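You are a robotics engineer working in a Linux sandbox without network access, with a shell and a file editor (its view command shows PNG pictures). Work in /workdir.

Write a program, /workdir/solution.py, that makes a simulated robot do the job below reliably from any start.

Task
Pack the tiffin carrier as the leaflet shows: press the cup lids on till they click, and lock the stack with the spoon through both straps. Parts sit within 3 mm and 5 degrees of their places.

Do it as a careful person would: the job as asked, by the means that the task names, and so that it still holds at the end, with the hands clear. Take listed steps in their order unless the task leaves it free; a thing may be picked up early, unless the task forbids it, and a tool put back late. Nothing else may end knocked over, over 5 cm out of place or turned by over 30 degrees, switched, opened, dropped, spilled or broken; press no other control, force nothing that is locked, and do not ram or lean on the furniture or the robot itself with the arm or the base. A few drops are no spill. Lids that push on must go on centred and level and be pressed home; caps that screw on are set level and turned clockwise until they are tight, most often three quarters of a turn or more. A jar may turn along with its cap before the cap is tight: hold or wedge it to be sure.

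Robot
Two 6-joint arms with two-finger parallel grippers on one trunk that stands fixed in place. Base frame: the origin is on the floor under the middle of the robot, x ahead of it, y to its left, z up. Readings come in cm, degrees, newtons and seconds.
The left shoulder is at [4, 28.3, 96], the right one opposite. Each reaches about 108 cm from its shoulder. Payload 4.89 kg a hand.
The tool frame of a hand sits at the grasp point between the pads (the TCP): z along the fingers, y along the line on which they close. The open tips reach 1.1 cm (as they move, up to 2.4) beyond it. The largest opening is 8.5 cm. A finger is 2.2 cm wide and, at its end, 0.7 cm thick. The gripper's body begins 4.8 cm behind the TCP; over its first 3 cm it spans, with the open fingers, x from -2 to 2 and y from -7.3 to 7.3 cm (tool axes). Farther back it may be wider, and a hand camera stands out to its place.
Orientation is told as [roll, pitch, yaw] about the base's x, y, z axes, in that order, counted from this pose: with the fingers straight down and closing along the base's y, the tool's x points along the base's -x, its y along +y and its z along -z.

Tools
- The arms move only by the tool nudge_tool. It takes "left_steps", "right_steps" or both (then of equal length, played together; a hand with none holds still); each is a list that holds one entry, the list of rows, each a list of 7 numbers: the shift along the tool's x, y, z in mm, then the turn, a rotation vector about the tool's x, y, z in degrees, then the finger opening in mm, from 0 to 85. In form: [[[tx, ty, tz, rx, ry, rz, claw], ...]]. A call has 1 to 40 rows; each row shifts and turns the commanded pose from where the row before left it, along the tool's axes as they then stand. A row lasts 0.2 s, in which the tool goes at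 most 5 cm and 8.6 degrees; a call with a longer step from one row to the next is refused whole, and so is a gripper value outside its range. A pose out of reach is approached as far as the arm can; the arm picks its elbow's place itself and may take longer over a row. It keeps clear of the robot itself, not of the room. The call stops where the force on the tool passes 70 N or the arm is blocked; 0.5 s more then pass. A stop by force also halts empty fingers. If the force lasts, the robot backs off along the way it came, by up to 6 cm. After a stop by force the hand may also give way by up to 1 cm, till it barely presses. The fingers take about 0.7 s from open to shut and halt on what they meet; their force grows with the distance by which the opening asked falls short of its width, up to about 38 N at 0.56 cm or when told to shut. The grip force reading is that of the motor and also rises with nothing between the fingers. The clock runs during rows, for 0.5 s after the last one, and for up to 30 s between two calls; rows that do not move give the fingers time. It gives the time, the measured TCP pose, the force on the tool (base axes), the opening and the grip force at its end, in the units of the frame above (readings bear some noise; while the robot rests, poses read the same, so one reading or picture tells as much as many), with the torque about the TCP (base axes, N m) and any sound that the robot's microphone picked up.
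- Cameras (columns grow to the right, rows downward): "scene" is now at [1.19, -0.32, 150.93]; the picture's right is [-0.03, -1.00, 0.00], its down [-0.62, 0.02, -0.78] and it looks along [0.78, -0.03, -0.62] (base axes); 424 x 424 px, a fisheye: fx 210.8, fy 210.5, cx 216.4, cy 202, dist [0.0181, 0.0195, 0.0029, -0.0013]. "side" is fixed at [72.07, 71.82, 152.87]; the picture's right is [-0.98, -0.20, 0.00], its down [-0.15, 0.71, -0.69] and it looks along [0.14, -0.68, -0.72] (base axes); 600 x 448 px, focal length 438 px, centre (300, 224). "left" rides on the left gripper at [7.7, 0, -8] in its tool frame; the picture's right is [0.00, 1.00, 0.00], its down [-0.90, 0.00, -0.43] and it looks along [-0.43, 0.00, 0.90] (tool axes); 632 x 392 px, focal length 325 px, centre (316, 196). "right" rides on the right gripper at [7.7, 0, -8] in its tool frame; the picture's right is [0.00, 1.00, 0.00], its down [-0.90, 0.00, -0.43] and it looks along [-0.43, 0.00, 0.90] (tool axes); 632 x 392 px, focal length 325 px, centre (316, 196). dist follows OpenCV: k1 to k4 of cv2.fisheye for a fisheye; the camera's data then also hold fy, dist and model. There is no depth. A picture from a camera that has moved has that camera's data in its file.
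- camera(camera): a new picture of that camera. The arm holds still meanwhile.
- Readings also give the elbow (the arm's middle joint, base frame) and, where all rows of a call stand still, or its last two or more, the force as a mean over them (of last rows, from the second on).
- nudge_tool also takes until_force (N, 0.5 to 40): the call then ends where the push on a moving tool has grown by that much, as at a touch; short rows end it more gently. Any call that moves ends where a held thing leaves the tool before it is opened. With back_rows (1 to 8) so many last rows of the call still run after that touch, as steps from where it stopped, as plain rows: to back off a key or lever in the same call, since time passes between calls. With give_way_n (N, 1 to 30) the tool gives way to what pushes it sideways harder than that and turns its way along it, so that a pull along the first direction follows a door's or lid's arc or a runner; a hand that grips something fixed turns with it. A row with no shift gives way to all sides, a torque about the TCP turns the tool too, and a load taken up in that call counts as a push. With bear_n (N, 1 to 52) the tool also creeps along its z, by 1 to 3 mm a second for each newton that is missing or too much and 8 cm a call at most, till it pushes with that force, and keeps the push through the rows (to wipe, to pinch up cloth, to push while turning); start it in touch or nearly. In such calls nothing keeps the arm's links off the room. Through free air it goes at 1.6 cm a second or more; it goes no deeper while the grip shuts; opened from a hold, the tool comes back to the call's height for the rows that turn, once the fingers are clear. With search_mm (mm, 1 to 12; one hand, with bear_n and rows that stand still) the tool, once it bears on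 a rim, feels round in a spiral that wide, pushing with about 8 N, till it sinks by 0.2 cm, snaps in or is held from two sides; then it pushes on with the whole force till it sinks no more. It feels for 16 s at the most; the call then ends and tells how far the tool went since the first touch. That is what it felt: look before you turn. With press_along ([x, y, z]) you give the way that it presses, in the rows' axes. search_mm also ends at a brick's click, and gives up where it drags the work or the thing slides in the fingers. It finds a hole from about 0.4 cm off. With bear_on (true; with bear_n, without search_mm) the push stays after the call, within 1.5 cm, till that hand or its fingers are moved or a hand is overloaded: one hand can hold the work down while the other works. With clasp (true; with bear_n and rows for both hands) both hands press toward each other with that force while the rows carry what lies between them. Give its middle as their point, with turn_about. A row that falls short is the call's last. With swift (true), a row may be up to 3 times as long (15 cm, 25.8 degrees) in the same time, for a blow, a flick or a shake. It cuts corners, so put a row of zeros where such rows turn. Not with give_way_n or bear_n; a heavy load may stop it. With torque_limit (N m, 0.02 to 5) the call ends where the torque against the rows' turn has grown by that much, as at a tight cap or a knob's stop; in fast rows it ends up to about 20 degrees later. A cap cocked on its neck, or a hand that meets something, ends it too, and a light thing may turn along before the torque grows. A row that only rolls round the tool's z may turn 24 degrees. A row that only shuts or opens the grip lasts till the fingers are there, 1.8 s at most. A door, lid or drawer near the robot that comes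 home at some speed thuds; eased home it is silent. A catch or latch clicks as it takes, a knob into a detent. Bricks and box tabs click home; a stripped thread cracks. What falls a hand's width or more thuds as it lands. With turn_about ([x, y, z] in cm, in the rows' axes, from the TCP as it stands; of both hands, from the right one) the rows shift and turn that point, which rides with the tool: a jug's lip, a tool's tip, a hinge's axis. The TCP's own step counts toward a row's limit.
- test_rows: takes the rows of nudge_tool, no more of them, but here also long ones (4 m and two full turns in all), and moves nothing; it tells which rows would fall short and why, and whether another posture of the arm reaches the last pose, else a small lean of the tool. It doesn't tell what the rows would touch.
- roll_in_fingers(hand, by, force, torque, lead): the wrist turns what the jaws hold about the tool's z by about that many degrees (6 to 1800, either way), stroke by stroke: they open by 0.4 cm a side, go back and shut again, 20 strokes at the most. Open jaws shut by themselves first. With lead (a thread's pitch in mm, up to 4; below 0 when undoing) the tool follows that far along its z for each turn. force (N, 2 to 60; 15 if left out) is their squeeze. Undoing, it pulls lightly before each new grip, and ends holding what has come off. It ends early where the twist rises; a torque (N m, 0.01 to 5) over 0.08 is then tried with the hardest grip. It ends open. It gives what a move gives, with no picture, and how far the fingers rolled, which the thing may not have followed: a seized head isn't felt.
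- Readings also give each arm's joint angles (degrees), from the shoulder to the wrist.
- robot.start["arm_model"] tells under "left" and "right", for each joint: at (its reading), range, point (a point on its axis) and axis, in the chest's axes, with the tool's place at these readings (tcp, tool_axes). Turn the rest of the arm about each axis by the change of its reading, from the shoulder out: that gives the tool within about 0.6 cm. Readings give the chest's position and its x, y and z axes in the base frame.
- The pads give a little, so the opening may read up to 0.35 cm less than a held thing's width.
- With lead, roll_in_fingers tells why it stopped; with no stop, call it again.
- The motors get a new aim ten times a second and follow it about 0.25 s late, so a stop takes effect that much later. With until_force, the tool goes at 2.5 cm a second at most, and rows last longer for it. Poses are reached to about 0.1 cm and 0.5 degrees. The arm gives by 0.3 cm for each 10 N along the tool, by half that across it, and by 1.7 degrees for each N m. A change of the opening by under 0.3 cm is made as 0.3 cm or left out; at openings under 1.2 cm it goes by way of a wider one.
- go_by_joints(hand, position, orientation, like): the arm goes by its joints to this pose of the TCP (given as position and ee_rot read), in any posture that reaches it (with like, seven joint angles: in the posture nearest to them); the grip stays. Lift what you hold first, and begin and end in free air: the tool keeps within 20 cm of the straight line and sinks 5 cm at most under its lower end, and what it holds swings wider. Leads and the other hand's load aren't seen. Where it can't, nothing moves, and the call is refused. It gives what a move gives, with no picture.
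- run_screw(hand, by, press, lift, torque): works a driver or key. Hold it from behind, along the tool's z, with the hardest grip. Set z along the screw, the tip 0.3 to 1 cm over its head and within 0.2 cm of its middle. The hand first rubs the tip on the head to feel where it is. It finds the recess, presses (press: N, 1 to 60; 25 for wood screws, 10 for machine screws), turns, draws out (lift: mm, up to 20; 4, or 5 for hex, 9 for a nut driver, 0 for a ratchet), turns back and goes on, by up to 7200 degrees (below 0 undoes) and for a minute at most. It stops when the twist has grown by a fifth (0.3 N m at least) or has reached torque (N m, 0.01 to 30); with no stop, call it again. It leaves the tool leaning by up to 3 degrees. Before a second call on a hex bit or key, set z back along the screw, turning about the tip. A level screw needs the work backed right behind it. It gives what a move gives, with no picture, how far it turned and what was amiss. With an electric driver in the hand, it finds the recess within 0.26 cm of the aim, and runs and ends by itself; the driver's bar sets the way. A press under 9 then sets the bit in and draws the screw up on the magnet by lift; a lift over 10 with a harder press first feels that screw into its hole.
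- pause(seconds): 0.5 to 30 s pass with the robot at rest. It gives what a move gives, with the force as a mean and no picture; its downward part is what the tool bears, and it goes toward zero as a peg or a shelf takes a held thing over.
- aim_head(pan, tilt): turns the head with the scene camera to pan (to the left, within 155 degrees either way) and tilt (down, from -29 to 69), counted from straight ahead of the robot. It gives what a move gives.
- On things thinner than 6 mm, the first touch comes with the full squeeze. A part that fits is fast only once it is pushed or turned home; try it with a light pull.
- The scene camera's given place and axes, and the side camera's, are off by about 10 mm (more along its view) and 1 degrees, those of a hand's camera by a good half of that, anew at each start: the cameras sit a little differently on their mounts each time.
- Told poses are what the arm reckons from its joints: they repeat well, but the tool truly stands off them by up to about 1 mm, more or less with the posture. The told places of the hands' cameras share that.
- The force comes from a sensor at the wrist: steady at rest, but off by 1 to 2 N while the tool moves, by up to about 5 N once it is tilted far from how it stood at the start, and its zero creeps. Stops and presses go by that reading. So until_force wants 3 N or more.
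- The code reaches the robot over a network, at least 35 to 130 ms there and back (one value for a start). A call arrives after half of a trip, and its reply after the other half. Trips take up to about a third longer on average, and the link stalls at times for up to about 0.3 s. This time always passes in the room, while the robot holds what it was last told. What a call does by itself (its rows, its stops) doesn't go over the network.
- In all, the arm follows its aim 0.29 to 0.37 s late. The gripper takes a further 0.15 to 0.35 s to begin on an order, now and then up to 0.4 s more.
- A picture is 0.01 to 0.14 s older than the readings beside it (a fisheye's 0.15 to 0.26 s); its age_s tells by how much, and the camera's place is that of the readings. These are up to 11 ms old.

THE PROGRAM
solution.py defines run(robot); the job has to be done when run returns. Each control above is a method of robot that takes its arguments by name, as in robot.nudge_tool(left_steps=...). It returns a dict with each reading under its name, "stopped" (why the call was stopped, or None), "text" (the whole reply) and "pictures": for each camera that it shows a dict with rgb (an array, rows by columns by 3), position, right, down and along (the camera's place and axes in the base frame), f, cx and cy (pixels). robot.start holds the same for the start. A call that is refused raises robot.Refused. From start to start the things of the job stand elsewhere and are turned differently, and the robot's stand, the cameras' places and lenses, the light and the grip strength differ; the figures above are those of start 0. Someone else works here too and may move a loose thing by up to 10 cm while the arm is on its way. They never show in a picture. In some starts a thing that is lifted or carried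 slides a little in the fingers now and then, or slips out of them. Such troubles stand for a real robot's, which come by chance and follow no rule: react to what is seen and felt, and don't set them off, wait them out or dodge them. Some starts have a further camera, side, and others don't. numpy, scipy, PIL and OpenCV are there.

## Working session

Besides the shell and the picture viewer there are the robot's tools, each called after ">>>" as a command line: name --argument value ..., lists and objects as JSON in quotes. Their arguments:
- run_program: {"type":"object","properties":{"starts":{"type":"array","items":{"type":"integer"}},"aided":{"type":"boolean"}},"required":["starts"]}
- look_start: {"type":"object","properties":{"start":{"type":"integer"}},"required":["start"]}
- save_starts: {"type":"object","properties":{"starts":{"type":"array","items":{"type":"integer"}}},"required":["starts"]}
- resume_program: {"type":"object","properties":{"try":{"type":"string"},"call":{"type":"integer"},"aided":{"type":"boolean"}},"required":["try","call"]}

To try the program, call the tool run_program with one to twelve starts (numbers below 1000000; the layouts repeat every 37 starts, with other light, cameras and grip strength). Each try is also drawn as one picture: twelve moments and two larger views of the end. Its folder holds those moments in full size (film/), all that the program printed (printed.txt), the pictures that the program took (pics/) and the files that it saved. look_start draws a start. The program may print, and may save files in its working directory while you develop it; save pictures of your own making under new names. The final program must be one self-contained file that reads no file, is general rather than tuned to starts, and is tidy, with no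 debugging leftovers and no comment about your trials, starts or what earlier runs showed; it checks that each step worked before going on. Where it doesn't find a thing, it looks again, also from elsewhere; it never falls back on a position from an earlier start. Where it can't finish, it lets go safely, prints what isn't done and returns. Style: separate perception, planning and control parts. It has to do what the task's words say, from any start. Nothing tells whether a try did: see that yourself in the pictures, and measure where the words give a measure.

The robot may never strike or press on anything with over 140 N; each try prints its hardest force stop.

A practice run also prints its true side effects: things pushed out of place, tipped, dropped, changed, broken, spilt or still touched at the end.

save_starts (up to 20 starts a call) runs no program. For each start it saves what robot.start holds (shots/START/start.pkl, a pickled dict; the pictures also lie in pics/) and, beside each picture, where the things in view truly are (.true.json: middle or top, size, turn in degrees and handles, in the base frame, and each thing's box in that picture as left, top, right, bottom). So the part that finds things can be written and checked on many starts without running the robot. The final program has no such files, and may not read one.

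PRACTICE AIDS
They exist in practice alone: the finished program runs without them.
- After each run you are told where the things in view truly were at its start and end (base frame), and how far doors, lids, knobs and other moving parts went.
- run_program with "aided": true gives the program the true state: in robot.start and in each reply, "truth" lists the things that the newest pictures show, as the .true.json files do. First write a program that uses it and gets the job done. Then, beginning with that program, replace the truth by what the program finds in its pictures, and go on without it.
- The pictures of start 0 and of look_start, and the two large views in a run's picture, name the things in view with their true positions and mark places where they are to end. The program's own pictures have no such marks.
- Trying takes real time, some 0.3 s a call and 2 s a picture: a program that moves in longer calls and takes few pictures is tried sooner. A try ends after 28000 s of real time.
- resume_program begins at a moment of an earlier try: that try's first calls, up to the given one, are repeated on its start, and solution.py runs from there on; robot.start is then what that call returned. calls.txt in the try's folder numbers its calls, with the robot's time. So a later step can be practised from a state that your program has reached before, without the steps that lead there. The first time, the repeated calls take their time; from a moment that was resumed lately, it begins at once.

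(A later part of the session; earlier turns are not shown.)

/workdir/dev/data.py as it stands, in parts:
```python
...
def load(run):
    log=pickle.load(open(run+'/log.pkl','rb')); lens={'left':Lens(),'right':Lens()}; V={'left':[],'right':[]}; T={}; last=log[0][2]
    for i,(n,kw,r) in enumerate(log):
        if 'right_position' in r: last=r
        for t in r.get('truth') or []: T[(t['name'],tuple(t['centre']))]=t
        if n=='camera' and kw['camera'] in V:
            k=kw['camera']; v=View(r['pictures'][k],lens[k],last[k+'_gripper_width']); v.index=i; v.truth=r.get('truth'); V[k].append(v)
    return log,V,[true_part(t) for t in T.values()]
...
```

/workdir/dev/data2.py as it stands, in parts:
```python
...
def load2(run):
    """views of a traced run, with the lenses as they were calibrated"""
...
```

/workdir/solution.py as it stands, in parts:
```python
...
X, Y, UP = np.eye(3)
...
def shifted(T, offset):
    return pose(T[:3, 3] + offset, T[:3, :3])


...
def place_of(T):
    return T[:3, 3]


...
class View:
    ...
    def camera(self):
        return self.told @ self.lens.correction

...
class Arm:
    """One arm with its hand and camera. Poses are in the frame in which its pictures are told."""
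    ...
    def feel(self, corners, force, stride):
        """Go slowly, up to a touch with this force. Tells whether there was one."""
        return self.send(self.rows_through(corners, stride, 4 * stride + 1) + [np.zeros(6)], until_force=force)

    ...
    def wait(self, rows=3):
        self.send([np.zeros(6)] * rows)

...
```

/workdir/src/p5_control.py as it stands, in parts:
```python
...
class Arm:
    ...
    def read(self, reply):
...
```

```bash
cd /workdir; cat dev/trace.py; cat dev/data.py dev/data2.py; ls runs
```

```text
# ---- dev only
import time as _t, traceback as _tb, contextlib as _cl, pickle as _pk
np.set_printoptions(precision=2,suppress=True,linewidth=220)
_NAMES={'frame':'tiffin frame','stack':'tiffin frame','spoon':'locking spoon','lid':'relish cup lid','cover':'tiffin cover','divider':'tiffin divider','dumpling':'fried dumpling','deep tin':'deep tiffin tin','flatbread tin':'flatbread tin','cup':'relish cup','closed cup':'relish cup','handle':'tiffin handle'}
class _Rec:
    def __init__(s,robot):
        s._r=robot; s.start=robot.start; s.Refused=robot.Refused; s.log=[('start',{},robot.start)]; s.truth=robot.start.get('truth') or []; s.t0=_t.time()
    def __getattr__(s,n):
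        f=getattr(s._r,n)
        def g(**kw):
            r=f(**kw)
            if r.get('truth') and n=='camera': s.truth=r['truth']
            q=dict(r); q['pictures']={k:{**p,'rgb':None} for k,p in r.get('pictures',{}).items()}
            s.log.append((n,kw,q))
            if r.get('stopped') and 'until_force' not in kw or r.get('heard'): _say('   REPLY',(r.get('stopped') or '')[:90],r.get('heard',''))
            return r
        return g
def _say(*a): print(f'[{len(_R.log)-1}]',*a,flush=True)
def _true(part,truth=None):
    c=[t for t in (truth or _R.truth) if t['name']==_NAMES.get(part.shape.name)]
    if not c: return None
    t=min(c,key=lambda t:norm(np.array(t['centre'])-part.middle)); c=np.array(t['centre'],float); c[2]-=t['size'][2]/2
    if part.shape is SPOON: c[2]+=.5
    if part.shape is DIVIDER: c=c-1.35*heading(t['yaw']+90)
    return c,t['yaw'],t['tilt']
def _err(part):
    t=_true(part); s=f'{part.shape.name} s{part.score:.2f} tilt {tilt_of(part.pose):.1f}'
    if t is None or norm(part.place-t[0])>4: return s+f' at {part.place}'
    per=part.shape.period or (180 if part.shape.name=='stack' else 0)
    return s+f'/{t[2]} err {part.place-t[0]}'+(f' yaw {wrapped(yaw_of(part.pose)-t[1],per):.1f}' if per else '')
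def _wrap(cls,name,before=None,after=None):
    f=getattr(cls,name,None)
    if f is None: return
    def g(s,*a,**k):
        m=before(s,*a,**k) if before else None
        r=f(s,*a,**k)
        if after: after(s,r,m,*a,**k)
        return r
    setattr(cls,name,g)
def _state(j):
    sc=j.scene; names={id(v):k for k,v in globals().items() if isinstance(v,Shape)}
    _S.append((len(_R.log)-1,_pk.dumps([(p.shape.name,p.pose) for p in sc.parts()+list(sc.boards)]),{k:(a.lens.correction,a.lens.zoom) for k,a in j.arms.items()}))
_S=[]
def _insp(j,r,m,*a):
    sc=j.scene; t0=_true(sc.stack)
    for st,p in sc.packed.items():
        e=inverse(sc.stack.pose@st.seat)@p.pose; t=_true(p); tr=''
        if t and t0:
            F=level_pose(t0[0],yaw_of(sc.stack.pose)+wrapped(t0[1]-yaw_of(sc.stack.pose),180)); tr=f'true {apply(inverse(F@st.seat),t[0])} {t[2]}'
        _say(f'  SEAT {st.name} s{p.score:.2f} off {place_of(e)} tilt {tilt_of(e):.1f} yaw {wrapped(yaw_of(e),p.shape.period or .001):.1f} misfit {j.off_seat(st):.2f}',tr)
    _state(j)
_wrap(Job,'survey',after=lambda j,r,m:(_say('survey missing',[s.name for s in j.missing()],[round(b.score,2) for b in j.scene.boards],{k:(step_of(a.lens.correction),round(a.lens.zoom,2)) for k,a in j.arms.items()},'\n   ',' '.join(f'{p.shape.name}:{p.score:.2f}/{tilt_of(p.pose):.0f}' for p in j.scene.loose)),_state(j)))
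_wrap(Job,'pick',before=lambda j,p,plan:_say(f'PICK {p.shape.name} {p.place} {plan.side} slant {180-tilt_of(plan.grasp):.0f} merit {plan.merit:.2f} t={_t.time()-_R.t0:.0f}'))
_wrap(Job,'follow',after=lambda j,r,m,p,v,*a:_say('   follow',len(v),r,_err(p)) if p not in j.scene.packed.values() or not r else None)
_wrap(Job,'follow_stack',after=lambda j,r,m,v,*a:_say('   stack',len(v),_err(j.scene.stack)))
_wrap(Job,'follow_held',before=lambda j,arm,v:arm.held.pose.copy(),after=lambda j,r,m,arm,v:_say('   held',_err(v.held),'moved',step_of(arm.held.pose@inverse(m))))
_wrap(Job,'lower',after=lambda j,r,m,arm,goal,*a:_say(f'   lowered {r:.2f} miss {place_of(arm.pose)-place_of(goal)} F {arm.force} w {arm.width}'))
_wrap(Job,'inspect',after=_insp)
_wrap(Job,'search',before=lambda j:_say('search',[s.name for s in j.missing()]) if j.missing() else None)
_run=run
def run(robot):
    global _R
    _R=_Rec(robot)
    with open('out.txt','w') as f, _cl.redirect_stdout(f):
        try: _run(_R)
        except Exception: print(_tb.format_exc())
        _say(f'END t={_t.time()-_R.t0:.0f} cpu={_t.process_time():.0f}')
    _pk.dump((_R.log,_S),open('log2.pkl','wb'))
import sys,pickle,time,glob,re; sys.path.insert(0,'/workdir')
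import numpy as np
for f in ('p1_geometry','p2_models','p3_perception','p4_planning'): exec(compile(open(f'/workdir/src/{f}.py').read(),f,'exec'))
np.set_printoptions(precision=2,suppress=True,linewidth=200)
SH={'tiffin frame':FRAME,'locking spoon':SPOON,'relish cup lid':LID,'tiffin cover':COVER,'tiffin divider':DIVIDER,'fried dumpling':DUMPLING,'deep tiffin tin':DEEP_TIN,'flatbread tin':BREAD_TIN,'relish cup':CUP,'tiffin handle':HANDLE}
def true_part(t):
    s=SH[t['name']]; c=np.array(t['centre'],float); c[2]-=t['size'][2]/2
    if s is SPOON: c[2]+=.5
    if s is DIVIDER: c=c-1.35*heading(t['yaw']+90)
    p=Part(s,level_pose(c,t['yaw'])); p.tilt=t['tilt']; p.centre=np.array(t['centre']); return p
def load(run):
    log=pickle.load(open(run+'/log.pkl','rb')); lens={'left':Lens(),'right':Lens()}; V={'left':[],'right':[]}; T={}; last=log[0][2]
    for i,(n,kw,r) in enumerate(log):
        if 'right_position' in r: last=r
        for t in r.get('truth') or []: T[(t['name'],tuple(t['centre']))]=t
        if n=='camera' and kw['camera'] in V:
            k=kw['camera']; v=View(r['pictures'][k],lens[k],last[k+'_gripper_width']); v.index=i; v.truth=r.get('truth'); V[k].append(v)
    return log,V,[true_part(t) for t in T.values()]
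def draw(view,parts,scale=1,box=None,others=True,gain=None):
    im=view.rgb[:,:,::-1]; 
    x0,y0,x1,y1=box or (0,0,632,392)
    im=cv2.warpAffine(im,np.float32([[scale,0,(-x0+.5)*scale-.5],[0,scale,(-y0+.5)*scale-.5]]),(int((x1-x0)*scale),int((y1-y0)*scale)),flags=cv2.INTER_CUBIC)
    im=np.uint8(np.clip(im/(gain or np.percentile(im,99.5)),0,1)**.8*255).copy()
    for p in parts:
        ch=visible_samples(p,view,[q for q in parts if q is not p] if others else [])
        P=edge_points(moved(p.pose,p.shape.edges[ch]),place_of(view.camera))
        for u,v in (view.project(P)-[x0,y0]+.5)*scale-.5: cv2.circle(im,(int(round(u)),int(round(v))),1 if scale>2 else 0,(0,255,0),-1)
    return im
def crop(view,part,parts=None,size=240):
    uv=view.project(apply(part.pose,part.shape.surface)); c=(uv.max(0)+uv.min(0))/2; h=(uv.max(0)-uv.min(0)).max()*.56
    return cv2.resize(draw(view,[part] if parts is None else parts,size/(2*h),(c[0]-h,c[1]-h,c[0]+h,c[1]+h)),(size,size))
def d6(T): return np.r_[place_of(T),rotation_vector(T[:3,:3])]
def true_lens(W,P):
    """lens from the true heights of flat parts, without the pads"""
    calibrate_by_pads(W); lens=W[0].lens
    flat=[p for p in P if p.tilt<1 and p.shape in (CUP,LID,DEEP_TIN,BREAD_TIN,COVER,FRAME)]
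    flat=[p for p in flat if fit(p,W,leeway(p.shape)).score>.3]
    for it,spread in enumerate([.3,.2,.15,.1,.06,.06,.06]):
        N=np.eye(6)*.1; g=np.zeros(6)
        for p in flat:
            for v in W:
                ch=visible_samples(p,v)
                if ch.sum()<8: continue
                m=match_edges(v,moved(p.pose,p.shape.edges[ch]),spread); J=m.jacobian(v.camera); N+=J.T*m.weights@J*10; g+=J.T*m.weights@m.offsets*10
        lens.correction=nudged(lens.correction,-np.linalg.solve(N,g))
    for v in W: v.mask_fingers()
RUNS=sorted(glob.glob('/workdir/runs/017*'))+sorted(glob.glob('/workdir/runs/018*'))
exec(open('/workdir/dev/data.py').read())
def load2(run):
    """views of a traced run, with the lenses as they were calibrated"""
    log,S=pickle.load(open(run+'/log2.pkl','rb')); lens={k:Lens() for k in ARM_BASE}
    for k in lens: lens[k].correction,lens[k].zoom=S[-1][2][k]
    files=sorted(f for f in glob.glob(run+'/pics/*.png') if not f.split('/')[-1].startswith('000'))
    idx=[i for i,(n,kw,r) in enumerate(log) if n=='camera']; F=dict(zip(idx,files))
    def view(i):
        n,kw,r=log[i]; k=kw['camera']; last=next(q for _,_,q in log[i::-1] if 'right_position' in q)
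        p=dict(r['pictures'][k]); p['rgb']=cv2.imread(F[i])[:,:,::-1]; assert k in F[i]
        v=View(p,lens[k],last[k+'_gripper_width']); v.index=i; v.side=k; v.file=F[i]; v.truth=[true_part(t) for t in r.get('truth') or []]; return v
    return log,S,idx,view
002_start1
004_start0
005_start6
006_start6
007_start6
008_start0
008_start22
008_start6
008_start7
009_start6
010_start6
011_start6
012_start6
013_start6
014_start6
015_start0
015_start5
015_start6
016_start0
016_start5
016_start6
017_start0
017_start1
017_start22
018_start10
018_start11
018_start12
018_start18
018_start2
018_start21
018_start3
018_start4
018_start5
018_start6
018_start7
018_start8
019_start2
019_start6
```

View /workdir/start0/pics/000_side.png

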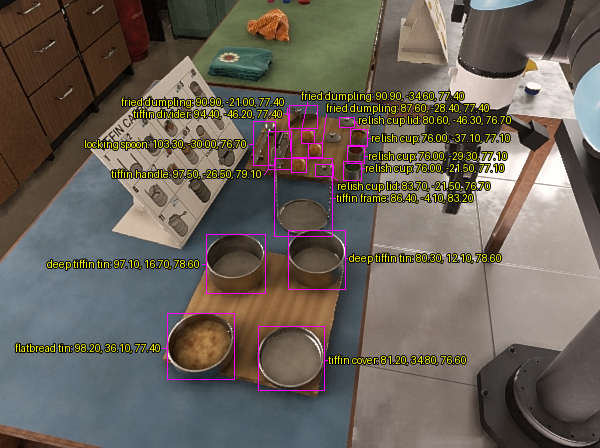

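```bash
cd /workdir; ls runs/019_start6 | head -20; cut -c1-200 runs/019_start6/out.txt | sed -n 1,60p; tail -5 runs/019_start6/calls.txt; nproc; free -m
```

```text
calls.txt
film
film.png
log2.pkl
out.txt
pics
printed.txt
solution.py
[34] survey missing ['divider'] [np.float64(0.33), np.float64(0.18)] {'left': (array([ 0.09, -0.53, -0.17, -0.58, -0.24,  0.38]), np.float64(-0.09)), 'right': (array([ 0.32,  0.48, -1.43,  0.15, -0.29
    spoon:0.73/4 handle:0.69/1 cup:0.65/0 lid:0.62/0 cup:0.60/1 cup:0.59/1 lid:0.58/1 lid:0.57/0 dumpling:0.56/1 dumpling:0.53/1 dumpling:0.50/0 deep tin:0.65/0 cover:0.63/1 deep tin:0.63/15 flatbread
[34] search ['divider']
[45]    follow 5 True cup s0.65 tilt 0.6/0 err [0.02 0.04 0.  ]
[45]    follow 5 True lid s0.65 tilt 0.1/0 err [0.07 0.03 0.  ]
[45]    follow 5 True cup s0.64 tilt 0.4/0 err [ 0.07 -0.02  0.  ]
[45]    follow 5 True cup s0.65 tilt 0.3/0 err [0.03 0.03 0.01]
[45]    follow 5 True lid s0.66 tilt 0.2/0 err [0.06 0.04 0.02]
[45]    follow 5 True dumpling s0.62 tilt 0.9/0 err [ 0.08 -0.    0.06]
[45]    follow 5 True dumpling s0.59 tilt 0.7/0 err [0.06 0.03 0.08]
[45]    follow 5 True dumpling s0.57 tilt 0.2/0 err [ 0.05  0.02 -0.04]
[45] PICK frame [75.88 -6.48 73.96] right slant 0 merit 1.68 t=96
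[47]    follow 1 True frame s0.69 tilt 0.6/0 err [ 0.01  0.08 -0.1 ] yaw -1.1
[47]    follow 1 True frame s0.68 tilt 0.4/0 err [ 0.01  0.08 -0.08] yaw -1.0
[49]    follow 1 True frame s0.68 tilt 0.8/0 err [ 0.02  0.1  -0.13] yaw -1.3
[49]    follow 2 True frame s0.70 tilt 0.6/0 err [ 0.02  0.09 -0.11] yaw -1.2
[55]    held frame s0.65 tilt 0.3/1 err [-0.03 -0.01 -0.12] yaw -0.5 moved [-0.03 -0.03  0.04  0.28 -0.21  0.61]
[57]    lowered -0.13 miss [ 0.05 -0.01 -0.13] F [-0.2  0.1 -1.9] w 0.27
[66]    stack 3 frame s0.67 tilt 0.0/0 err [-0.01  0.04 -0.01] yaw -0.2
[66] PICK deep tin [69.46 13.8  75.76] left slant 0 merit 1.67 t=138
[69]    follow 1 True deep tin s0.56 tilt 0.4/0 err [-0.02  0.01 -0.03]
[69]    follow 1 True deep tin s0.58 tilt 0.4/0 err [-0.03  0.01  0.01]
[71]    follow 1 True deep tin s0.61 tilt 0.5/0 err [ 0.04  0.02 -0.17]
[71]    follow 2 True deep tin s0.58 tilt 0.3/0 err [ 0.01  0.   -0.12]
[77]    held deep tin s0.67 tilt 0.6/0 err [ 0.11 -0.08 -0.12] moved [-0.09  0.05 -0.03  0.32 -0.08  0.53]
[77]    stack 1 frame s0.53 tilt 0.0/0 err [-0.05 -0.    0.1 ] yaw -2.5
[79]    held deep tin s0.50 tilt 0.1/1 err [ 0.08 -0.04 -0.11] moved [ 0.    0.   -0.02  0.05  0.1  -0.05]
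[79]    stack 2 frame s0.57 tilt 0.0/0 err [-0.02 -0.06  0.08] yaw -1.5
[81]    lowered -0.03 miss [ 0.03  0.04 -0.03] F [ 0.3 -0.3  0.8] w 0.36
[91]    stack 3 frame s0.44 tilt 0.0/0 err [-0.03 -0.02  0.07] yaw -0.2
[91]   SEAT first deep tin s0.65 off [-0.04 -0.08  0.09] tilt 0.9 yaw -0.0 misfit 0.38 true [-0.   -0.1   0.05] 0
[91] PICK cup [ 64.93 -21.47  75.61] right slant 0 merit 0.58 t=196
[94]    follow 1 True cup s0.64 tilt 1.7/0 err [ 0.17  0.03 -0.07]
[94]    follow 1 True cup s0.64 tilt 1.9/0 err [ 0.18  0.02 -0.08]
[96]    follow 1 True cup s0.73 tilt 1.4/0 err [ 0.18  0.07 -0.08]
[96]    follow 2 True cup s0.70 tilt 1.5/0 err [ 0.16  0.04 -0.05]
[102]    held cup s0.80 tilt 0.6/2 err [ 0.1   0.09 -0.09] moved [-0.01 -0.02  0.04 -0.65  0.15  0.  ]
[102]    stack 1 stack s0.63 tilt 0.0/0 err [-0.01  0.02  0.24] yaw -0.3
[104]    held cup s0.68 tilt 0.5/1 err [ 0.17  0.05 -0.1 ] moved [-0.01 -0.    0.03 -0.29 -0.3   0.  ]
[104]    stack 2 stack s0.58 tilt 0.0/0 err [-0.01  0.01  0.19] yaw -0.3
[106]    lowered -0.13 miss [ 0.07  0.09 -0.13] F [ 0.3 -0.4  1.2] w 4.72
[116]    stack 3 stack s0.60 tilt 0.0/0 err [-0.01  0.03  0.16] yaw -0.1
[116]   SEAT green relish s0.79 off [-0.07 -0.06 -0.07] tilt 0.3 yaw -0.0 misfit 0.31 true [ 0.   -0.1   0.05] 0
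[116] PICK cup [ 65.02 -29.26  75.6 ] right slant 16 merit 0.71 t=262
[118]    follow 1 True cup s0.78 tilt 1.6/0 err [0.14 0.06 0.02]
[118]    follow 1 True cup s0.78 tilt 2.4/0 err [0.18 0.07 0.01]
[120]    follow 1 True cup s0.71 tilt 9.9/0 err [ 0.62  0.02 -0.24]
[120]    follow 2 True cup s0.84 tilt 1.5/0 err [ 0.14  0.04 -0.02]
[126]    held cup s0.68 tilt 1.1/2 err [-0.01  0.09  0.  ] moved [ 0.04 -0.   -0.05 -0.07  1.18 -0.04]
[126]    stack 1 stack s0.70 tilt 0.0/0 err [-0.05  0.04  0.25] yaw -0.1
[128]    held cup s0.79 tilt 0.3/1 err [ 0.03 -0.01  0.  ] moved [-0.    0.    0.01  0.05 -0.02  0.04]
[128]    stack 2 stack s0.72 tilt 0.0/0 err [-0.05  0.02  0.24] yaw 0.3
[130]    lowered -0.11 miss [ 0.02  0.02 -0.11] F [ 0.3 -0.2 -0.3] w 4.72
[140]    stack 3 stack s0.58 tilt 0.0/0 err [-0.01  0.04  0.16] yaw 0.0
[140]   SEAT green relish s0.79 off [-0.06 -0.07 -0.07] tilt 0.4 yaw 0.0 misfit 0.29 true [ 0.   -0.1   0.05] 0
[140]   SEAT red relish s0.79 off [-0.01  0.01 -0.08] tilt 0.5 yaw -0.0 misfit 0.19 true [ 0.03 -0.06  0.05] 0
[140] PICK cup [ 70.77 -38.12  75.6 ] right slant 16 merit 0.72 t=325
[142]    follow 1 True cup s0.74 tilt 0.3/0 err [ 0.07 -0.03  0.04]
[142]    follow 1 True cup s0.76 tilt 1.0/0 err [ 0.09 -0.07  0.03]
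[144]    follow 1 True cup s0.73 tilt 7.8/0 err [ 0.48 -0.12 -0.19]
256 721.1 s camera
257 725.9 s nudge_tool
258 725.9 s camera
259 730.7 s nudge_tool
260 730.7 s camera
2
               total        used        free      shared  buff/cache   available
Mem:            3984         336        3547          13         323        3648
Swap:              0           0           0
```

```bash
cd /workdir; cut -c1-170 runs/019_start6/out.txt | grep -v "follow \|stack " | sed -n 18,60p; cat > /tmp/a.py <<'E'
exec(open('/workdir/dev/data2.py').read())
log,S,idx,view=load2('/workdir/runs/019_start6')
for i in range(166,196):
    n,kw,r=log[i]
    if n=='nudge_tool':
        s='right' if 'right_steps' in kw else 'left'
        print(i,len(kw[s+'_steps'][0]),kw.get('until_force'),r['time_s'],r[s+'_position'],r[s+'_wrist_force'],r[s+'_torque'],r[s+'_gripper_width'],(r['stopped'] or '')[:60],r.get('heard'))
print(log[181][2]['text']); print(log[181][2].keys())
E
OMP_NUM_THREADS=1 python3 /tmp/a.py | cut -c1-400
```

```text
[126]    held cup s0.68 tilt 1.1/2 err [-0.01  0.09  0.  ] moved [ 0.04 -0.   -0.05 -0.07  1.18 -0.04]
[128]    held cup s0.79 tilt 0.3/1 err [ 0.03 -0.01  0.  ] moved [-0.    0.    0.01  0.05 -0.02  0.04]
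[130]    lowered -0.11 miss [ 0.02  0.02 -0.11] F [ 0.3 -0.2 -0.3] w 4.72
[140]   SEAT green relish s0.79 off [-0.06 -0.07 -0.07] tilt 0.4 yaw 0.0 misfit 0.29 true [ 0.   -0.1   0.05] 0
[140]   SEAT red relish s0.79 off [-0.01  0.01 -0.08] tilt 0.5 yaw -0.0 misfit 0.19 true [ 0.03 -0.06  0.05] 0
[140] PICK cup [ 70.77 -38.12  75.6 ] right slant 16 merit 0.72 t=325
[150]    held cup s0.71 tilt 6.4/8 err [-0.02 -0.02 -0.03] moved [-0.08 -0.02 -0.05 -0.45  6.76 -0.3 ]
[152]    held cup s0.73 tilt 0.9/2 err [ 0.03  0.08 -0.08] moved [-0.01 -0.01  0.02 -0.57 -0.49 -0.19]
[154]    lowered -0.12 miss [-0.05 -0.06 -0.12] F [-0.1 -0.3  1.6] w 4.72
[164]   SEAT green relish s0.80 off [-0.07 -0.05 -0.08] tilt 0.2 yaw 0.0 misfit 0.30 true [ 0.   -0.1   0.05] 0
[164]   SEAT red relish s0.76 off [ 0.02 -0.02 -0.07] tilt 0.2 yaw -0.0 misfit 0.15 true [ 0.03 -0.06  0.05] 0
[164]   SEAT yellow relish s0.69 off [ 0.09 -0.1  -0.06] tilt 0.1 yaw 0.0 misfit 0.46 true [ 0.16 -0.15  0.05] 0
[164] PICK lid [ 69.81 -48.31  75.56] right slant 0 merit 0.98 t=390
[174]    held lid s0.59 tilt 0.1 at [72.16 -4.43 93.92] moved [ 0.05 -0.01 -0.05 -0.07 -0.06 -0.  ]
[176]    held lid s0.62 tilt 0.4 at [72.14 -4.42 81.12] moved [ 0.02  0.   -0.06  0.04  0.42  0.  ]
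[178]    lowered 0.15 miss [0.04 0.   0.15] F [-0.1 -0.4  1.2] w 1.41
[182]    REPLY  snap
[188]   SEAT green relish s0.66 off [ 0.02 -0.09  0.  ] tilt 0.5 yaw 0.0 misfit 0.31 true [ 0.   -0.1   0.05] 0
[188]   SEAT red relish s0.81 off [-0.01  0.04 -0.1 ] tilt 0.6 yaw -0.0 misfit 0.25 true [ 0.03 -0.06  0.05] 0
[188]   SEAT yellow relish s0.72 off [ 0.08 -0.09 -0.09] tilt 0.5 yaw 0.0 misfit 0.41 true [ 0.06 -0.15  0.05] 0
[188] PICK lid [ 72.66 -21.36  75.62] right slant 8 merit 0.78 t=440
[198]    held lid s0.50 tilt 0.3/0 err [ 0.06  0.04 -0.07] moved [ 0.04 -0.   -0.   -0.04 -0.09 -0.02]
[200]    held lid s0.58 tilt 0.1/0 err [ 0.01  0.03 -0.02] moved [ 0.01 -0.   -0.02 -0.05 -0.1  -0.02]
[202]    lowered 0.03 miss [0.03 0.01 0.03] F [ 0.4 -0.2  0.2] w 1.36
[206]    REPLY  snap
[212]   SEAT green relish s0.69 off [ 0.02 -0.12  0.02] tilt 0.8 yaw -0.0 misfit 0.41 true [ 0.   -0.1   0.05] 0
[212]   SEAT red relish s0.65 off [ 0.   -0.    0.01] tilt 0.4 yaw -0.0 misfit 0.08 true [ 0.03 -0.06  0.05] 0
[212]   SEAT yellow relish s0.70 off [ 0.1  -0.13 -0.06] tilt 0.3 yaw -0.0 misfit 0.54 true [ 0.06 -0.15  0.05] 0
[212] PICK lid [ 72.77 -29.17  75.6 ] right slant 8 merit 0.75 t=516
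[222]    held lid s0.53 tilt 0.4/0 err [ 0.04  0.02 -0.07] moved [0.03 0.   0.02 0.14 0.34 0.04]
[224]    held lid s0.56 tilt 0.4/0 err [ 0.08  0.   -0.01] moved [-0.02 -0.    0.01  0.12  0.14  0.02]
[226]    lowered -0.06 miss [-0.03  0.03 -0.06] F [ 0.2 -0.4  1.3] w 1.41
[230]    REPLY  snap
[236]   SEAT green relish s0.64 off [ 0.04 -0.07  0.02] tilt 0.3 yaw 0.0 misfit 0.27 true [ 0.05 -0.    0.05] 0
[236]   SEAT red relish s0.62 off [0.05 0.02 0.02] tilt 1.0 yaw 0.0 misfit 0.20 true [0.06 0.1  0.05] 0
[236]   SEAT yellow relish s0.67 off [ 0.02 -0.13  0.01] tilt 0.4 yaw 0.0 misfit 0.42 true [-0.01 -0.1   0.05] 0
[236] PICK deep tin [85.57 12.46 75.48] left slant 0 merit 1.66 t=583
[247]    held deep tin s0.57 tilt 1.1/0 err [ 0.17 -0.07  0.09] moved [ 0.07 -0.04 -0.11 -1.04 -0.33  0.33]
[249]    held deep tin s0.54 tilt 0.6/1 err [ 0.14 -0.01  0.05] moved [-0.02  0.01  0.   -0.05  0.49  0.  ]
[251]    lowered -0.14 miss [-0.01  0.01 -0.14] F [0.4 0.  1.2] w 0.36
Traceback (most recent call last):
  File "solution.py", line 1664, in run
    try: _run(_R)
167 14 6.0 459.1 [69.8, -48.47, 82.54] [-0.1, -0.4, 0.4] [0.07, -0.02, 0.01] 3.44  None
169 9 6.0 461.6 [69.82, -48.38, 79.12] [0.1, -0.1, 0.5] [0.03, 0.01, 0.0] 3.44  None
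170 1 None 462.9 [69.82, -48.37, 79.13] [0.3, -0.1, 0.4] [0.03, 0.04, 0.0] 1.41  None
171 2 None 464.0 [69.82, -48.37, 79.13] [0.2, -0.1, 0.0] [0.03, 0.03, 0.0] 1.41  None
172 10 9.0 466.7 [69.79, -48.37, 82.65] [-0.5, -0.3, -0.4] [0.04, -0.08, -0.04] 1.41  None
173 26 None 472.7 [72.2, -4.44, 97.47] [0.3, -0.6, -0.3] [0.09, 0.03, 0.02] 1.41  None
175 30 6.0 479.5 [72.22, -4.43, 84.58] [0.3, -0.5, 0.5] [0.07, 0.05, 0.01] 1.41  None
177 11 5.0 482.5 [72.16, -4.45, 81.88] [0.1, -0.3, 0.1] [0.04, 0.02, 0.0] 1.41  None
178 20 4.0 485.9 [72.21, -4.45, 81.15] [-0.1, -0.4, 1.2] [0.06, 0.0, 0.0] 1.41 stopped in row 14 (right hand): the force on the tool change None
179 32 17.0 493.0 [72.31, -4.39, 80.8] [-1.2, -0.9, 16.8] [-0.03, 0.04, 0.0] 1.41  None
180 1 None 494.7 [72.3, -4.39, 80.8] [-0.6, -0.2, 2.1] [0.08, -0.06, 0.0] 2.08  None
181 2 None 495.8 [72.3, -4.4, 80.8] [-0.4, 0.2, 2.5] [0.01, -0.03, 0.0] 2.08  None
182 37 9.0 503.9 [72.05, -4.48, 96.6] [-0.1, -0.2, -0.5] [0.05, -0.01, -0.03] 2.04  snap
183 18 None 509.0 [69.33, -1.09, 92.89] [0.1, -0.8, 0.0] [0.13, 0.02, 0.01] 8.53  None
185 21 None 514.0 [62.49, -7.83, 91.52] [0.0, 0.4, 0.2] [-0.02, 0.0, -0.04] 8.53  None
187 21 None 519.0 [68.07, -9.2, 92.59] [0.2, 0.2, 0.4] [-0.01, 0.02, -0.04] 8.53  None
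189 18 None 530.0 [73.5, -20.73, 88.3] [0.5, -1.5, 0.6] [0.2, 0.08, -0.01] 3.44  None
191 14 6.0 533.6 [72.89, -21.22, 82.6] [0.2, -0.9, 0.2] [0.14, 0.05, 0.01] 3.44  None
193 9 6.0 536.2 [72.94, -21.17, 79.17] [0.2, -1.0, 0.3] [0.15, 0.03, 0.0] 3.44  None
194 1 None 537.6 [72.94, -21.17, 79.19] [0.0, -1.1, 0.8] [0.17, 0.01, 0.0] 1.36  None
195 2 None 538.7 [72.94, -21.17, 79.19] [0.0, -0.5, 0.5] [0.08, 0.02, 0.01] 1.36  None
time_s: 495.8
left_position: [41.95, 40.08, 107.77]
left_ee_rot: [-0.2, -0.1, 0.0]
left_wrist_force: [-0.3, -0.2, -0.4]
left_mean force: [-0.18, -0.13, -0.21]
left_torque: [0.04, -0.06, 0.02]
left_gripper_width: 8.53
left_grip_force: 0.1
left_joint angles: [-19.0, -21.6, 0.0, 116.8, 95.2, 89.8, -19.0]
left_elbow: [-8.57, 36.29, 135.51]
right_position: [72.3, -4.4, 80.8]
right_ee_rot: [0.3, -0.8, 1.3]
right_wrist_force: [-0.4, 0.2, 2.5]
right_mean force: [-0.37, -0.03, 2.12]
right_torque: [0.01, -0.03, 0.0]
right_gripper_width: 2.08
right_grip_force: 0.3
right_joint angles: [19.4, 46.9, 0.0, 74.0, 121.8, 90.0, 18.1]
right_elbow: [35.01, -31.0, 125.0]
right joints allow a turn about the tool's z of: [150.0, -190.0]
chest position: [-0.01, 0.01, 96.0]
chest axes: [[1.0, 0.0, 0.0], [0.0, 1.0, 0.0], [0.0, 0.0, 1.0]]
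head pan, tilt: [13.3, 33.4]
dict_keys(['stopped', 'text', 'time_s', 'left_position', 'left_ee_rot', 'left_wrist_force', 'left_mean force', 'left_torque', 'left_gripper_width', 'left_grip_force', 'left_joint angles', 'left_elbow', 'right_position', 'right_ee_rot', 'right_wrist_force', 'right_mean force', 'right_torque', 'right_gripper_width', 'right_grip_force', 'right_joint angles', 'right_elbow', "right joints allow a turn 
```

```bash
cd /workdir; cat > /tmp/a.py <<'E'
exec(open('/workdir/dev/data2.py').read())
log,S,idx,view=load2('/workdir/runs/019_start6')
for i in (178,179,182):
    print(i,[l for l in log[i][2]['text'].split('\n') if not re.match('left|chest|head |right_(j|e)',l)])
for i in list(range(200,208))+list(range(224,232)):
    n,kw,r=log[i]
    if n=='nudge_tool':
        s='right' if 'right_steps' in kw else 'left'
        print(i,len(kw[s+'_steps'][0]),kw.get('until_force'),r['time_s'],r[s+'_position'],r[s+'_wrist_force'],r[s+'_gripper_width'],(r['stopped'] or '')[:60],r.get('heard'))
for i in idx:
    if 170<i<240:
        print(i,[(t['centre'],t['tilt']) for t in log[i][2]['truth'] if 'lid' in t['name'] and t['centre'][1]>-12])
E
OMP_NUM_THREADS=1 python3 /tmp/a.py | cut -c1-700; grep -il snap runs/*/printed.txt; grep -i -B4 -A3 snap runs/01[0-6]*/printed.txt | cut -c1-260 | head -70
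```

```text
178 ['time_s: 485.9', 'right_position: [72.21, -4.45, 81.15]', 'right_wrist_force: [-0.1, -0.4, 1.2]', 'right_torque: [0.06, 0.0, 0.0]', 'right_gripper_width: 1.41', 'right_grip_force: 32.0', "right joints allow a turn about the tool's z of: [150.0, -190.0]", "stopped in row 14 (right hand): the force on the tool changed by as much as was asked; the commanded pose now lies on the row's line, as far along as the tool got"]
179 ['time_s: 493.0', 'right_position: [72.31, -4.39, 80.8]', 'right_wrist_force: [-1.2, -0.9, 16.8]', 'right_mean force: [-1.52, -1.14, 17.1]', 'right_torque: [-0.03, 0.04, 0.0]', 'right_gripper_width: 1.41', 'right_grip_force: 31.9', "right joints allow a turn about the tool's z of: [150.0, -190.0]"]
182 ['time_s: 503.9', 'right_position: [72.05, -4.48, 96.6]', 'right_wrist_force: [-0.1, -0.2, -0.5]', 'right_mean force: [-0.14, -0.56, -0.22]', 'right_torque: [0.05, -0.01, -0.03]', 'right_gripper_width: 2.04', 'right_grip_force: 0.1', "right joints allow a turn about the tool's z of: [150.0, -190.0]", 'heard: snap']
201 11 5.0 557.2 [67.57, -2.35, 82.06] [0.2, -0.3, -0.6] 1.36  None
202 20 4.0 560.7 [67.64, -2.32, 81.16] [0.4, -0.2, 0.2] 1.36 stopped in row 15 (right hand): the force on the tool change None
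203 32 17.0 567.1 [67.7, -2.39, 80.96] [0.4, -0.4, 1.6] 1.36 stopped in row 29 (right hand): the force on the tool change None
204 1 None 569.0 [67.58, -2.29, 80.92] [0.5, -0.2, 1.6] 2.12  None
205 2 None 570.1 [67.58, -2.29, 80.92] [0.5, 0.0, 1.6] 2.12  None
206 38 9.0 578.4 [68.34, -4.17, 97.7] [0.0, -0.5, -1.2] 2.08  snap
207 10 None 581.7 [69.43, -1.1, 92.98] [0.0, -0.5, -0.1] 8.53  None
225 11 5.0 629.3 [67.62, -7.2, 82.19] [0.2, -1.1, 0.3] 1.41  None
226 20 4.0 633.0 [67.6, -7.17, 81.22] [0.2, -0.4, 1.3] 1.41 stopped in row 16 (right hand): the force on the tool change None
227 32 17.0 639.6 [67.72, -7.02, 80.92] [0.3, -0.6, 2.1] 1.41 stopped in row 30 (right hand): the force on the tool change None
228 1 None 640.9 [67.59, -7.07, 80.92] [0.7, -0.4, 2.4] 2.08  None
229 2 None 642.0 [67.59, -7.07, 80.92] [0.3, -0.3, 2.0] 2.08  None
230 38 9.0 650.2 [68.34, -5.71, 97.53] [0.1, -0.5, -0.6] 2.04  snap
231 15 None 654.8 [67.41, -9.64, 92.62] [0.0, 0.8, 0.1] 8.48  None
174 []
176 []
184 []
186 []
188 []
190 []
192 []
198 [([68.1, -3.6, 95.1], 0)]
200 [([67.4, -1.9, 82.1], 0)]
208 [([67.4, -2.0, 78.7], 0)]
210 [([67.4, -2.0, 78.7], 0)]
212 [([67.4, -2.0, 78.7], 0)]
214 [([67.5, -2.1, 78.7], 0)]
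216 [([67.5, -2.1, 78.7], 0)]
222 [([67.5, -2.1, 78.7], 0), ([68.0, -5.8, 95.3], 0)]
224 [([67.5, -2.1, 78.7], 0), ([67.5, -7.6, 82.2], 0)]
232 [([67.5, -2.1, 78.7], 0), ([67.5, -7.5, 78.7], 0)]
234 [([67.5, -2.1, 78.7], 0), ([67.5, -7.5, 78.7], 0)]
236 [([67.5, -2.1, 78.7], 0), ([67.5, -7.5, 78.7], 0)]
239 [([67.5, -2.1, 78.7], 0), ([67.5, -7.5, 78.7], 0)]
```

```bash
cd /workdir; cat > /tmp/a.py <<'E'
import pickle,glob,re
for f in sorted(glob.glob('/workdir/runs/01[0-6]*/log.pkl')):
    log=pickle.load(open(f,'rb'))
    hs=[i for i,(n,kw,r) in enumerate(log) if r.get('heard')]
    print(f,len(log),[(i,log[i][2]['heard']) for i in hs])
    for h in hs:
        if 'snap' in log[h][2]['heard']:
            for i in range(max(0,h-6),min(len(log),h+3)):
                n,kw,r=log[i]
                if n=='nudge_tool':
                    s='right' if 'right_steps' in kw else 'left'
                    print('  ',i,len(kw[s+'_steps'][0]),{k:v for k,v in kw.items() if 'steps' not in k},r['time_s'],r[s+'_position'],r[s+'_wrist_force'],r[s+'_gripper_width'],(r['stopped'] or '')[:30],r.get('heard'))
                else: print('  ',i,n)
E
OMP_NUM_THREADS=1 python3 /tmp/a.py | cut -c1-250
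```

```text
/workdir/runs/010_start6/log.pkl 57 []
/workdir/runs/011_start6/log.pkl 64 []
/workdir/runs/012_start6/log.pkl 38 [(14, 'snap')]
   8 3 {} 202.1 [74.94, -2.75, 81.8] [2.4, 4.1, 11.9] 1.41  None
   9 3 {} 203.4 [74.96, -2.69, 81.42] [4.2, 6.0, 17.1] 1.41  None
   10 3 {} 204.7 [74.95, -2.63, 81.28] [3.3, 5.8, 18.7] 1.41  None
   11 3 {} 206.0 [74.87, -2.84, 81.0] [1.2, 1.6, 15.6] 1.41  None
   12 3 {} 207.3 [74.87, -2.84, 80.97] [-1.0, 0.2, 18.5] 1.41  None
   13 3 {} 208.6 [74.88, -2.86, 80.93] [-1.3, 0.3, 20.1] 1.41  None
   14 3 {} 209.9 [74.88, -2.83, 80.84] [-2.2, 0.9, 22.1] 1.41  snap
   15 3 {} 211.2 [74.88, -2.81, 80.81] [-4.4, -3.2, 33.9] 1.41  None
   16 1 {} 213.3 [74.88, -2.76, 80.88] [-2.7, -0.4, 1.3] 2.44  None
/workdir/runs/013_start6/log.pkl 79 [(11, 'snap'), (30, 'snap'), (44, 'snap')]
   5 12 {'until_force': 4} 202.3 [75.36, -3.19, 81.1] [0.2, -0.6, 0.8] 1.41 stopped in row 9 (right hand): None
   6 3 {} 203.6 [75.45, -3.15, 81.11] [0.3, -1.0, -0.4] 1.41  None
   7 3 {} 204.9 [75.46, -3.14, 81.09] [0.5, -0.9, 1.7] 1.41  None
   8 3 {} 206.2 [75.47, -3.14, 81.09] [0.0, -1.2, 4.5] 1.41  None
   9 3 {} 207.5 [75.49, -3.16, 81.08] [-1.3, 0.0, 7.9] 1.41  None
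   10 3 {} 208.8 [75.53, -3.15, 81.07] [-1.5, -1.7, 9.8] 1.41  None
   11 3 {} 210.1 [75.47, -3.19, 80.83] [0.3, 0.4, 18.7] 1.41  snap
   12 1 {} 212.2 [75.45, -3.2, 80.85] [0.3, -0.9, 0.1] 2.44  None
   13 1 {'until_force': 5} 214.3 [75.36, -3.22, 83.48] [-0.1, -0.6, 0.0] 2.44  None
   24 12 {'until_force': 4} 248.3 [70.87, -1.02, 81.07] [0.4, -0.3, 0.3] 1.41 stopped in row 9 (right hand): None
   25 3 {} 249.6 [70.89, -1.14, 81.18] [0.4, -0.1, -0.5] 1.41  None
   26 3 {} 250.9 [70.9, -1.13, 81.06] [0.2, 0.0, 1.9] 1.41  None
   27 3 {} 252.2 [70.91, -1.13, 81.05] [-0.5, -0.3, 4.3] 1.41  None
   28 3 {} 253.4 [70.94, -1.12, 81.04] [-0.9, -0.4, 7.8] 1.41  None
   29 3 {} 254.7 [70.95, -1.1, 81.06] [-1.5, -0.4, 10.2] 1.41  None
   30 3 {} 256.0 [70.94, -1.07, 80.82] [-2.1, -0.7, 18.6] 1.41  snap
   31 1 {} 257.7 [70.93, -1.08, 80.83] [-0.3, 0.0, -0.2] 2.44  None
   32 1 {'until_force': 5} 259.9 [70.94, -1.09, 83.47] [0.2, 0.1, -1.1] 2.44  None
   38 6 {} 278.1 [69.3, -48.28, 103.08] [0.1, 0.0, -0.2] 1.36  None
   39 28 {} 284.6 [70.68, -5.37, 95.9] [0.4, -0.6, 0.4] 1.36  None
   40 3 {'until_force': 5} 290.5 [70.7, -5.4, 82.86] [0.5, -0.9, 0.2] 1.36  None
   41 3 {} 291.8 [70.61, -5.44, 82.26] [-0.4, -0.7, 0.3] 1.36  None
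   42 camera
   43 12 {'until_force': 4} 294.2 [70.65, -5.5, 81.08] [0.1, -0.7, 0.9] 1.36 stopped in row 9 (right hand): None
   44 16 {'until_force': 28} 298.4 [70.73, -5.41, 80.85] [0.2, -0.6, 2.4] 1.36 stopped in row 16 (right hand) snap
   45 1 {} 299.7 [70.62, -5.41, 80.81] [-0.6, -0.2, 2.5] 2.52  None
   46 1 {'until_force': 5} 301.7 [70.54, -5.5, 83.9] [-0.2, -1.2, 0.0] 2.56  None
/workdir/runs/014_start6/log.pkl 117 [(111, 'thud')]
/workdir/runs/015_start0/log.pkl 40 []
/workdir/runs/015_start5/log.pkl 40 []
/workdir/runs/015_start6/log.pkl 40 []
/workdir/runs/016_start0/log.pkl 52 []
/workdir/runs/016_start5/log.pkl 52 []
/workdir/runs/016_start6/log.pkl 49 []
```

```bash
cd /workdir; cat > /tmp/a.py <<'E'
import pickle,glob,re
for f in ['012_start6','013_start6','014_start6']:
    log=pickle.load(open(f'/workdir/runs/{f}/log.pkl','rb'))
    last=None
    for i,(n,kw,r) in enumerate(log):
        t=[(t['name'][6:],t['centre'],t['size'],t['tilt']) for t in r.get('truth') or [] if 'relish' in t['name'] and t['centre'][1]>-12 and t['centre'][2]<80]
        if t and t!=last and n=='camera': print(f,i,t); last=t
log,S=pickle.load(open('/workdir/runs/019_start6/log2.pkl','rb'))
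for i in (164,188,212,236): print(i,[(t['name'][6:],t['centre'],t['size'],t['tilt']) for t in log[i][2]['truth'] if 'relish' in t['name'] and t['centre'][1]>-12 and t['centre'][2]<80])
print(log[236][2]['truth'][:4])
E
OMP_NUM_THREADS=1 python3 /tmp/a.py | cut -c1-520; cat runs/019_start6/printed.txt | tail -5
```

```text
012_start6 4 [(' cup', [75.0, -3.2, 76.4], [4.7, 4.7, 3.0], 0), (' cup', [70.5, -0.7, 76.4], [4.7, 4.7, 3.0], 0), (' cup lid', [75.0, -3.1, 79.8], [4.9, 4.9, 2.2], 0)]
012_start6 7 [(' cup', [74.9, -3.2, 76.4], [4.7, 4.7, 3.0], 0), (' cup', [70.4, -0.7, 76.4], [4.7, 4.7, 3.0], 0), (' cup lid', [75.0, -3.1, 79.8], [4.9, 4.9, 2.2], 0)]
012_start6 18 [(' cup', [75.0, -3.1, 76.5], [4.7, 4.7, 3.0], 1), (' cup', [70.0, -1.3, 76.5], [4.7, 4.7, 3.0], 1), (' cup lid', [75.0, -3.1, 78.7], [4.9, 4.9, 2.2], 1)]
012_start6 27 [(' cup', [74.9, -3.0, 76.4], [4.7, 4.7, 3.0], 0), (' cup', [70.0, -1.3, 76.4], [4.7, 4.7, 3.0], 0), (' cup', [70.2, -6.5, 76.4], [4.7, 4.7, 3.0], 0), (' cup lid', [74.9, -3.0, 78.6], [4.9, 4.9, 2.2], 0)]
012_start6 30 [(' cup', [75.0, -2.7, 76.4], [4.7, 4.7, 3.0], 0), (' cup', [70.0, -1.0, 76.4], [4.7, 4.7, 3.0], 0), (' cup lid', [75.0, -2.7, 78.6], [4.9, 4.9, 2.2], 0)]
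012_start6 34 [(' cup', [74.8, -1.7, 76.4], [4.7, 4.7, 3.0], 0), (' cup', [69.8, 0.0, 76.4], [4.7, 4.7, 3.0], 0), (' cup lid', [74.8, -1.7, 78.6], [4.9, 4.9, 2.2], 0), (' cup lid', [70.2, 0.3, 78.9], [4.9, 4.9, 2.2], 14)]
012_start6 37 [(' cup', [74.8, -1.7, 76.4], [4.7, 4.7, 3.0], 0), (' cup', [69.8, 0.0, 76.4], [4.7, 4.7, 3.0], 0), (' cup', [70.1, -5.2, 76.4], [4.7, 4.7, 3.0], 0), (' cup lid', [74.8, -1.7, 78.6], [4.9, 4.9, 2.2], 0)]
013_start6 4 [(' cup', [75.0, -3.2, 76.4], [4.7, 4.7, 3.0], 0), (' cup', [70.5, -0.7, 76.4], [4.7, 4.7, 3.0], 0), (' cup', [70.3, -5.8, 76.4], [4.7, 4.7, 3.0], 0), (' cup lid', [74.9, -3.2, 79.8], [4.9, 4.9, 2.2], 0)]
013_start6 14 [(' cup', [75.0, -3.2, 76.4], [4.7, 4.7, 3.0], 0), (' cup', [70.5, -0.7, 76.4], [4.7, 4.7, 3.0], 0), (' cup', [70.3, -5.8, 76.4], [4.7, 4.7, 3.0], 0), (' cup lid', [75.0, -3.2, 78.6], [4.9, 4.9, 2.2], 0)]
013_start6 23 [(' cup', [75.0, -3.2, 76.4], [4.7, 4.7, 3.0], 0), (' cup', [70.5, -0.7, 76.4], [4.7, 4.7, 3.0], 0), (' cup', [70.3, -5.8, 76.4], [4.7, 4.7, 3.0], 0), (' cup lid', [75.0, -3.2, 78.6], [4.9, 4.9, 2.2], 0), (' cup lid', [70.6, -0.5, 79.9], [4.9, 4.9, 2.2], 0)]
013_start6 33 [(' cup', [75.0, -3.2, 76.4], [4.7, 4.7, 3.0], 0), (' cup', [70.6, -0.6, 76.4], [4.7, 4.7, 3.0], 0), (' cup', [70.3, -5.8, 76.4], [4.7, 4.7, 3.0], 0), (' cup lid', [75.0, -3.2, 78.6], [4.9, 4.9, 2.2], 0), (' cup lid', [70.6, -0.6, 78.6], [4.9, 4.9, 2.2], 0)]
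013_start6 47 [(' cup', [75.0, -3.2, 76.4], [4.7, 4.7, 3.0], 0), (' cup', [70.6, -0.6, 76.4], [4.7, 4.7, 3.0], 0), (' cup', [70.8, -5.9, 76.4], [4.7, 4.7, 3.0], 0), (' cup lid', [75.0, -3.2, 78.6], [4.9, 4.9, 2.2], 0), (' cup lid', [70.6, -0.6, 78.6], [4.9, 4.9, 2.2], 0)]
014_start6 2 [(' cup', [75.0, -3.2, 76.4], [4.7, 4.7, 3.0], 0), (' cup', [70.6, -0.6, 76.4], [4.7, 4.7, 3.0], 0), (' cup', [70.8, -5.9, 76.4], [4.7, 4.7, 3.0], 0), (' cup lid', [75.0, -3.2, 78.6], [4.9, 4.9, 2.2], 0), (' cup lid', [70.6, -0.6, 78.6], [4.9, 4.9, 2.2], 0)]
014_start6 29 [(' cup', [75.0, -3.2, 76.5], [4.7, 4.7, 3.0], 0), (' cup', [70.6, -0.6, 76.5], [4.7, 4.7, 3.0], 0), (' cup', [70.8, -5.9, 76.5], [4.7, 4.7, 3.0], 0), (' cup lid', [75.0, -3.2, 78.6], [4.9, 4.9, 2.2], 0), (' cup lid', [70.6, -0.6, 78.6], [4.9, 4.9, 2.2], 0)]
164 [(' cup', [72.1, -4.5, 76.4], [4.7, 4.7, 3.0], 0), (' cup', [67.4, -2.0, 76.4], [4.7, 4.7, 3.0], 0), (' cup', [67.5, -7.5, 76.4], [4.7, 4.7, 3.0], 0)]
188 [(' cup', [72.1, -4.5, 76.4], [4.7, 4.7, 3.0], 0), (' cup', [67.4, -2.0, 76.4], [4.7, 4.7, 3.0], 0), (' cup', [67.5, -7.4, 76.4], [4.7, 4.7, 3.0], 0)]
212 [(' cup', [72.1, -4.5, 76.4], [4.7, 4.7, 3.0], 0), (' cup', [67.4, -2.0, 76.4], [4.7, 4.7, 3.0], 0), (' cup', [67.5, -7.4, 76.4], [4.7, 4.7, 3.0], 0), (' cup lid', [67.4, -2.0, 78.7], [4.9, 4.9, 2.2], 0)]
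236 [(' cup', [72.2, -4.7, 76.4], [4.7, 4.7, 3.0], 0), (' cup', [67.6, -2.1, 76.4], [4.7, 4.7, 3.0], 0), (' cup', [67.5, -7.4, 76.4], [4.7, 4.7, 3.0], 0), (' cup lid', [67.5, -2.1, 78.7], [4.9, 4.9, 2.2], 0), (' cup lid', [67.5, -7.5, 78.7], [4.9, 4.9, 2.2], 0)]
[{'name': 'tiffin frame', 'centre': [69.1, -4.7, 83.2], 'size': [13.1, 12.5, 18.5], 'yaw': -89.0, 'tilt': 0, 'foot_top_z': [74.0, 92.5]}, {'name': 'deep tiffin tin', 'centre': [69.1, -4.7, 77.4], 'size': [12.2, 12.2, 6.0], 'yaw': 98.0, 'tilt': 0, 'foot_top_z': [74.4, 80.4]}, {'name': 'tiffin cover', 'centre': [65.5, 41.8, 76.6], 'size': [12.2, 12.2, 2.0], 'yaw': -159.0, 'tilt': 0, 'foot_top_z': [75.6, 77.6]}, {'name': 'flatbread tin', 'centre': [83.3, 42.0, 77.4], 'size': [12.2, 12.2, 3.6], 'yaw': -164.0, 'tilt': 0
```

```bash
cd /workdir; cat src/p[1-5]*.py > solution.py; cat >> solution.py <<'E'

np.set_printoptions(precision=2,suppress=True,linewidth=220)
def run(robot):
    arm=Arm(robot,'right'); arm.claw=0.0
    def rep(s): print(s,place_of(arm.pose),arm.force,arm.width,repr(arm.heard)); arm.heard=''
    def truth():
        r=robot.camera(camera='right'); print('   ',[(t['name'][6:],t['centre'],t['tilt']) for t in r['truth'] if 'relish' in t['name'] and t['centre'][1]>-12 and t['centre'][0]>70],r.get('heard'))
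    rep('start'); truth()
    print(arm.feel([shifted(arm.pose,-1.2*UP)],17.0,0.04)); rep('17')
    arm.wait(3); rep('wait'); arm.wait(5); rep('wait'); truth()
    z=arm.pose
    arm.feel([shifted(z,1.2*UP)],8.0,0.1); rep('lift'); truth()
    arm.feel([shifted(z,-0.3*UP)],4.0,0.08); rep('down')
    print(arm.feel([shifted(arm.pose,-2.0*UP)],24.0,0.05)); rep('24')
    arm.wait(3); rep('wait'); truth()
    arm.feel([shifted(z,1.2*UP)],8.0,0.1); rep('lift'); truth()
E
```

```text
(no output)
```

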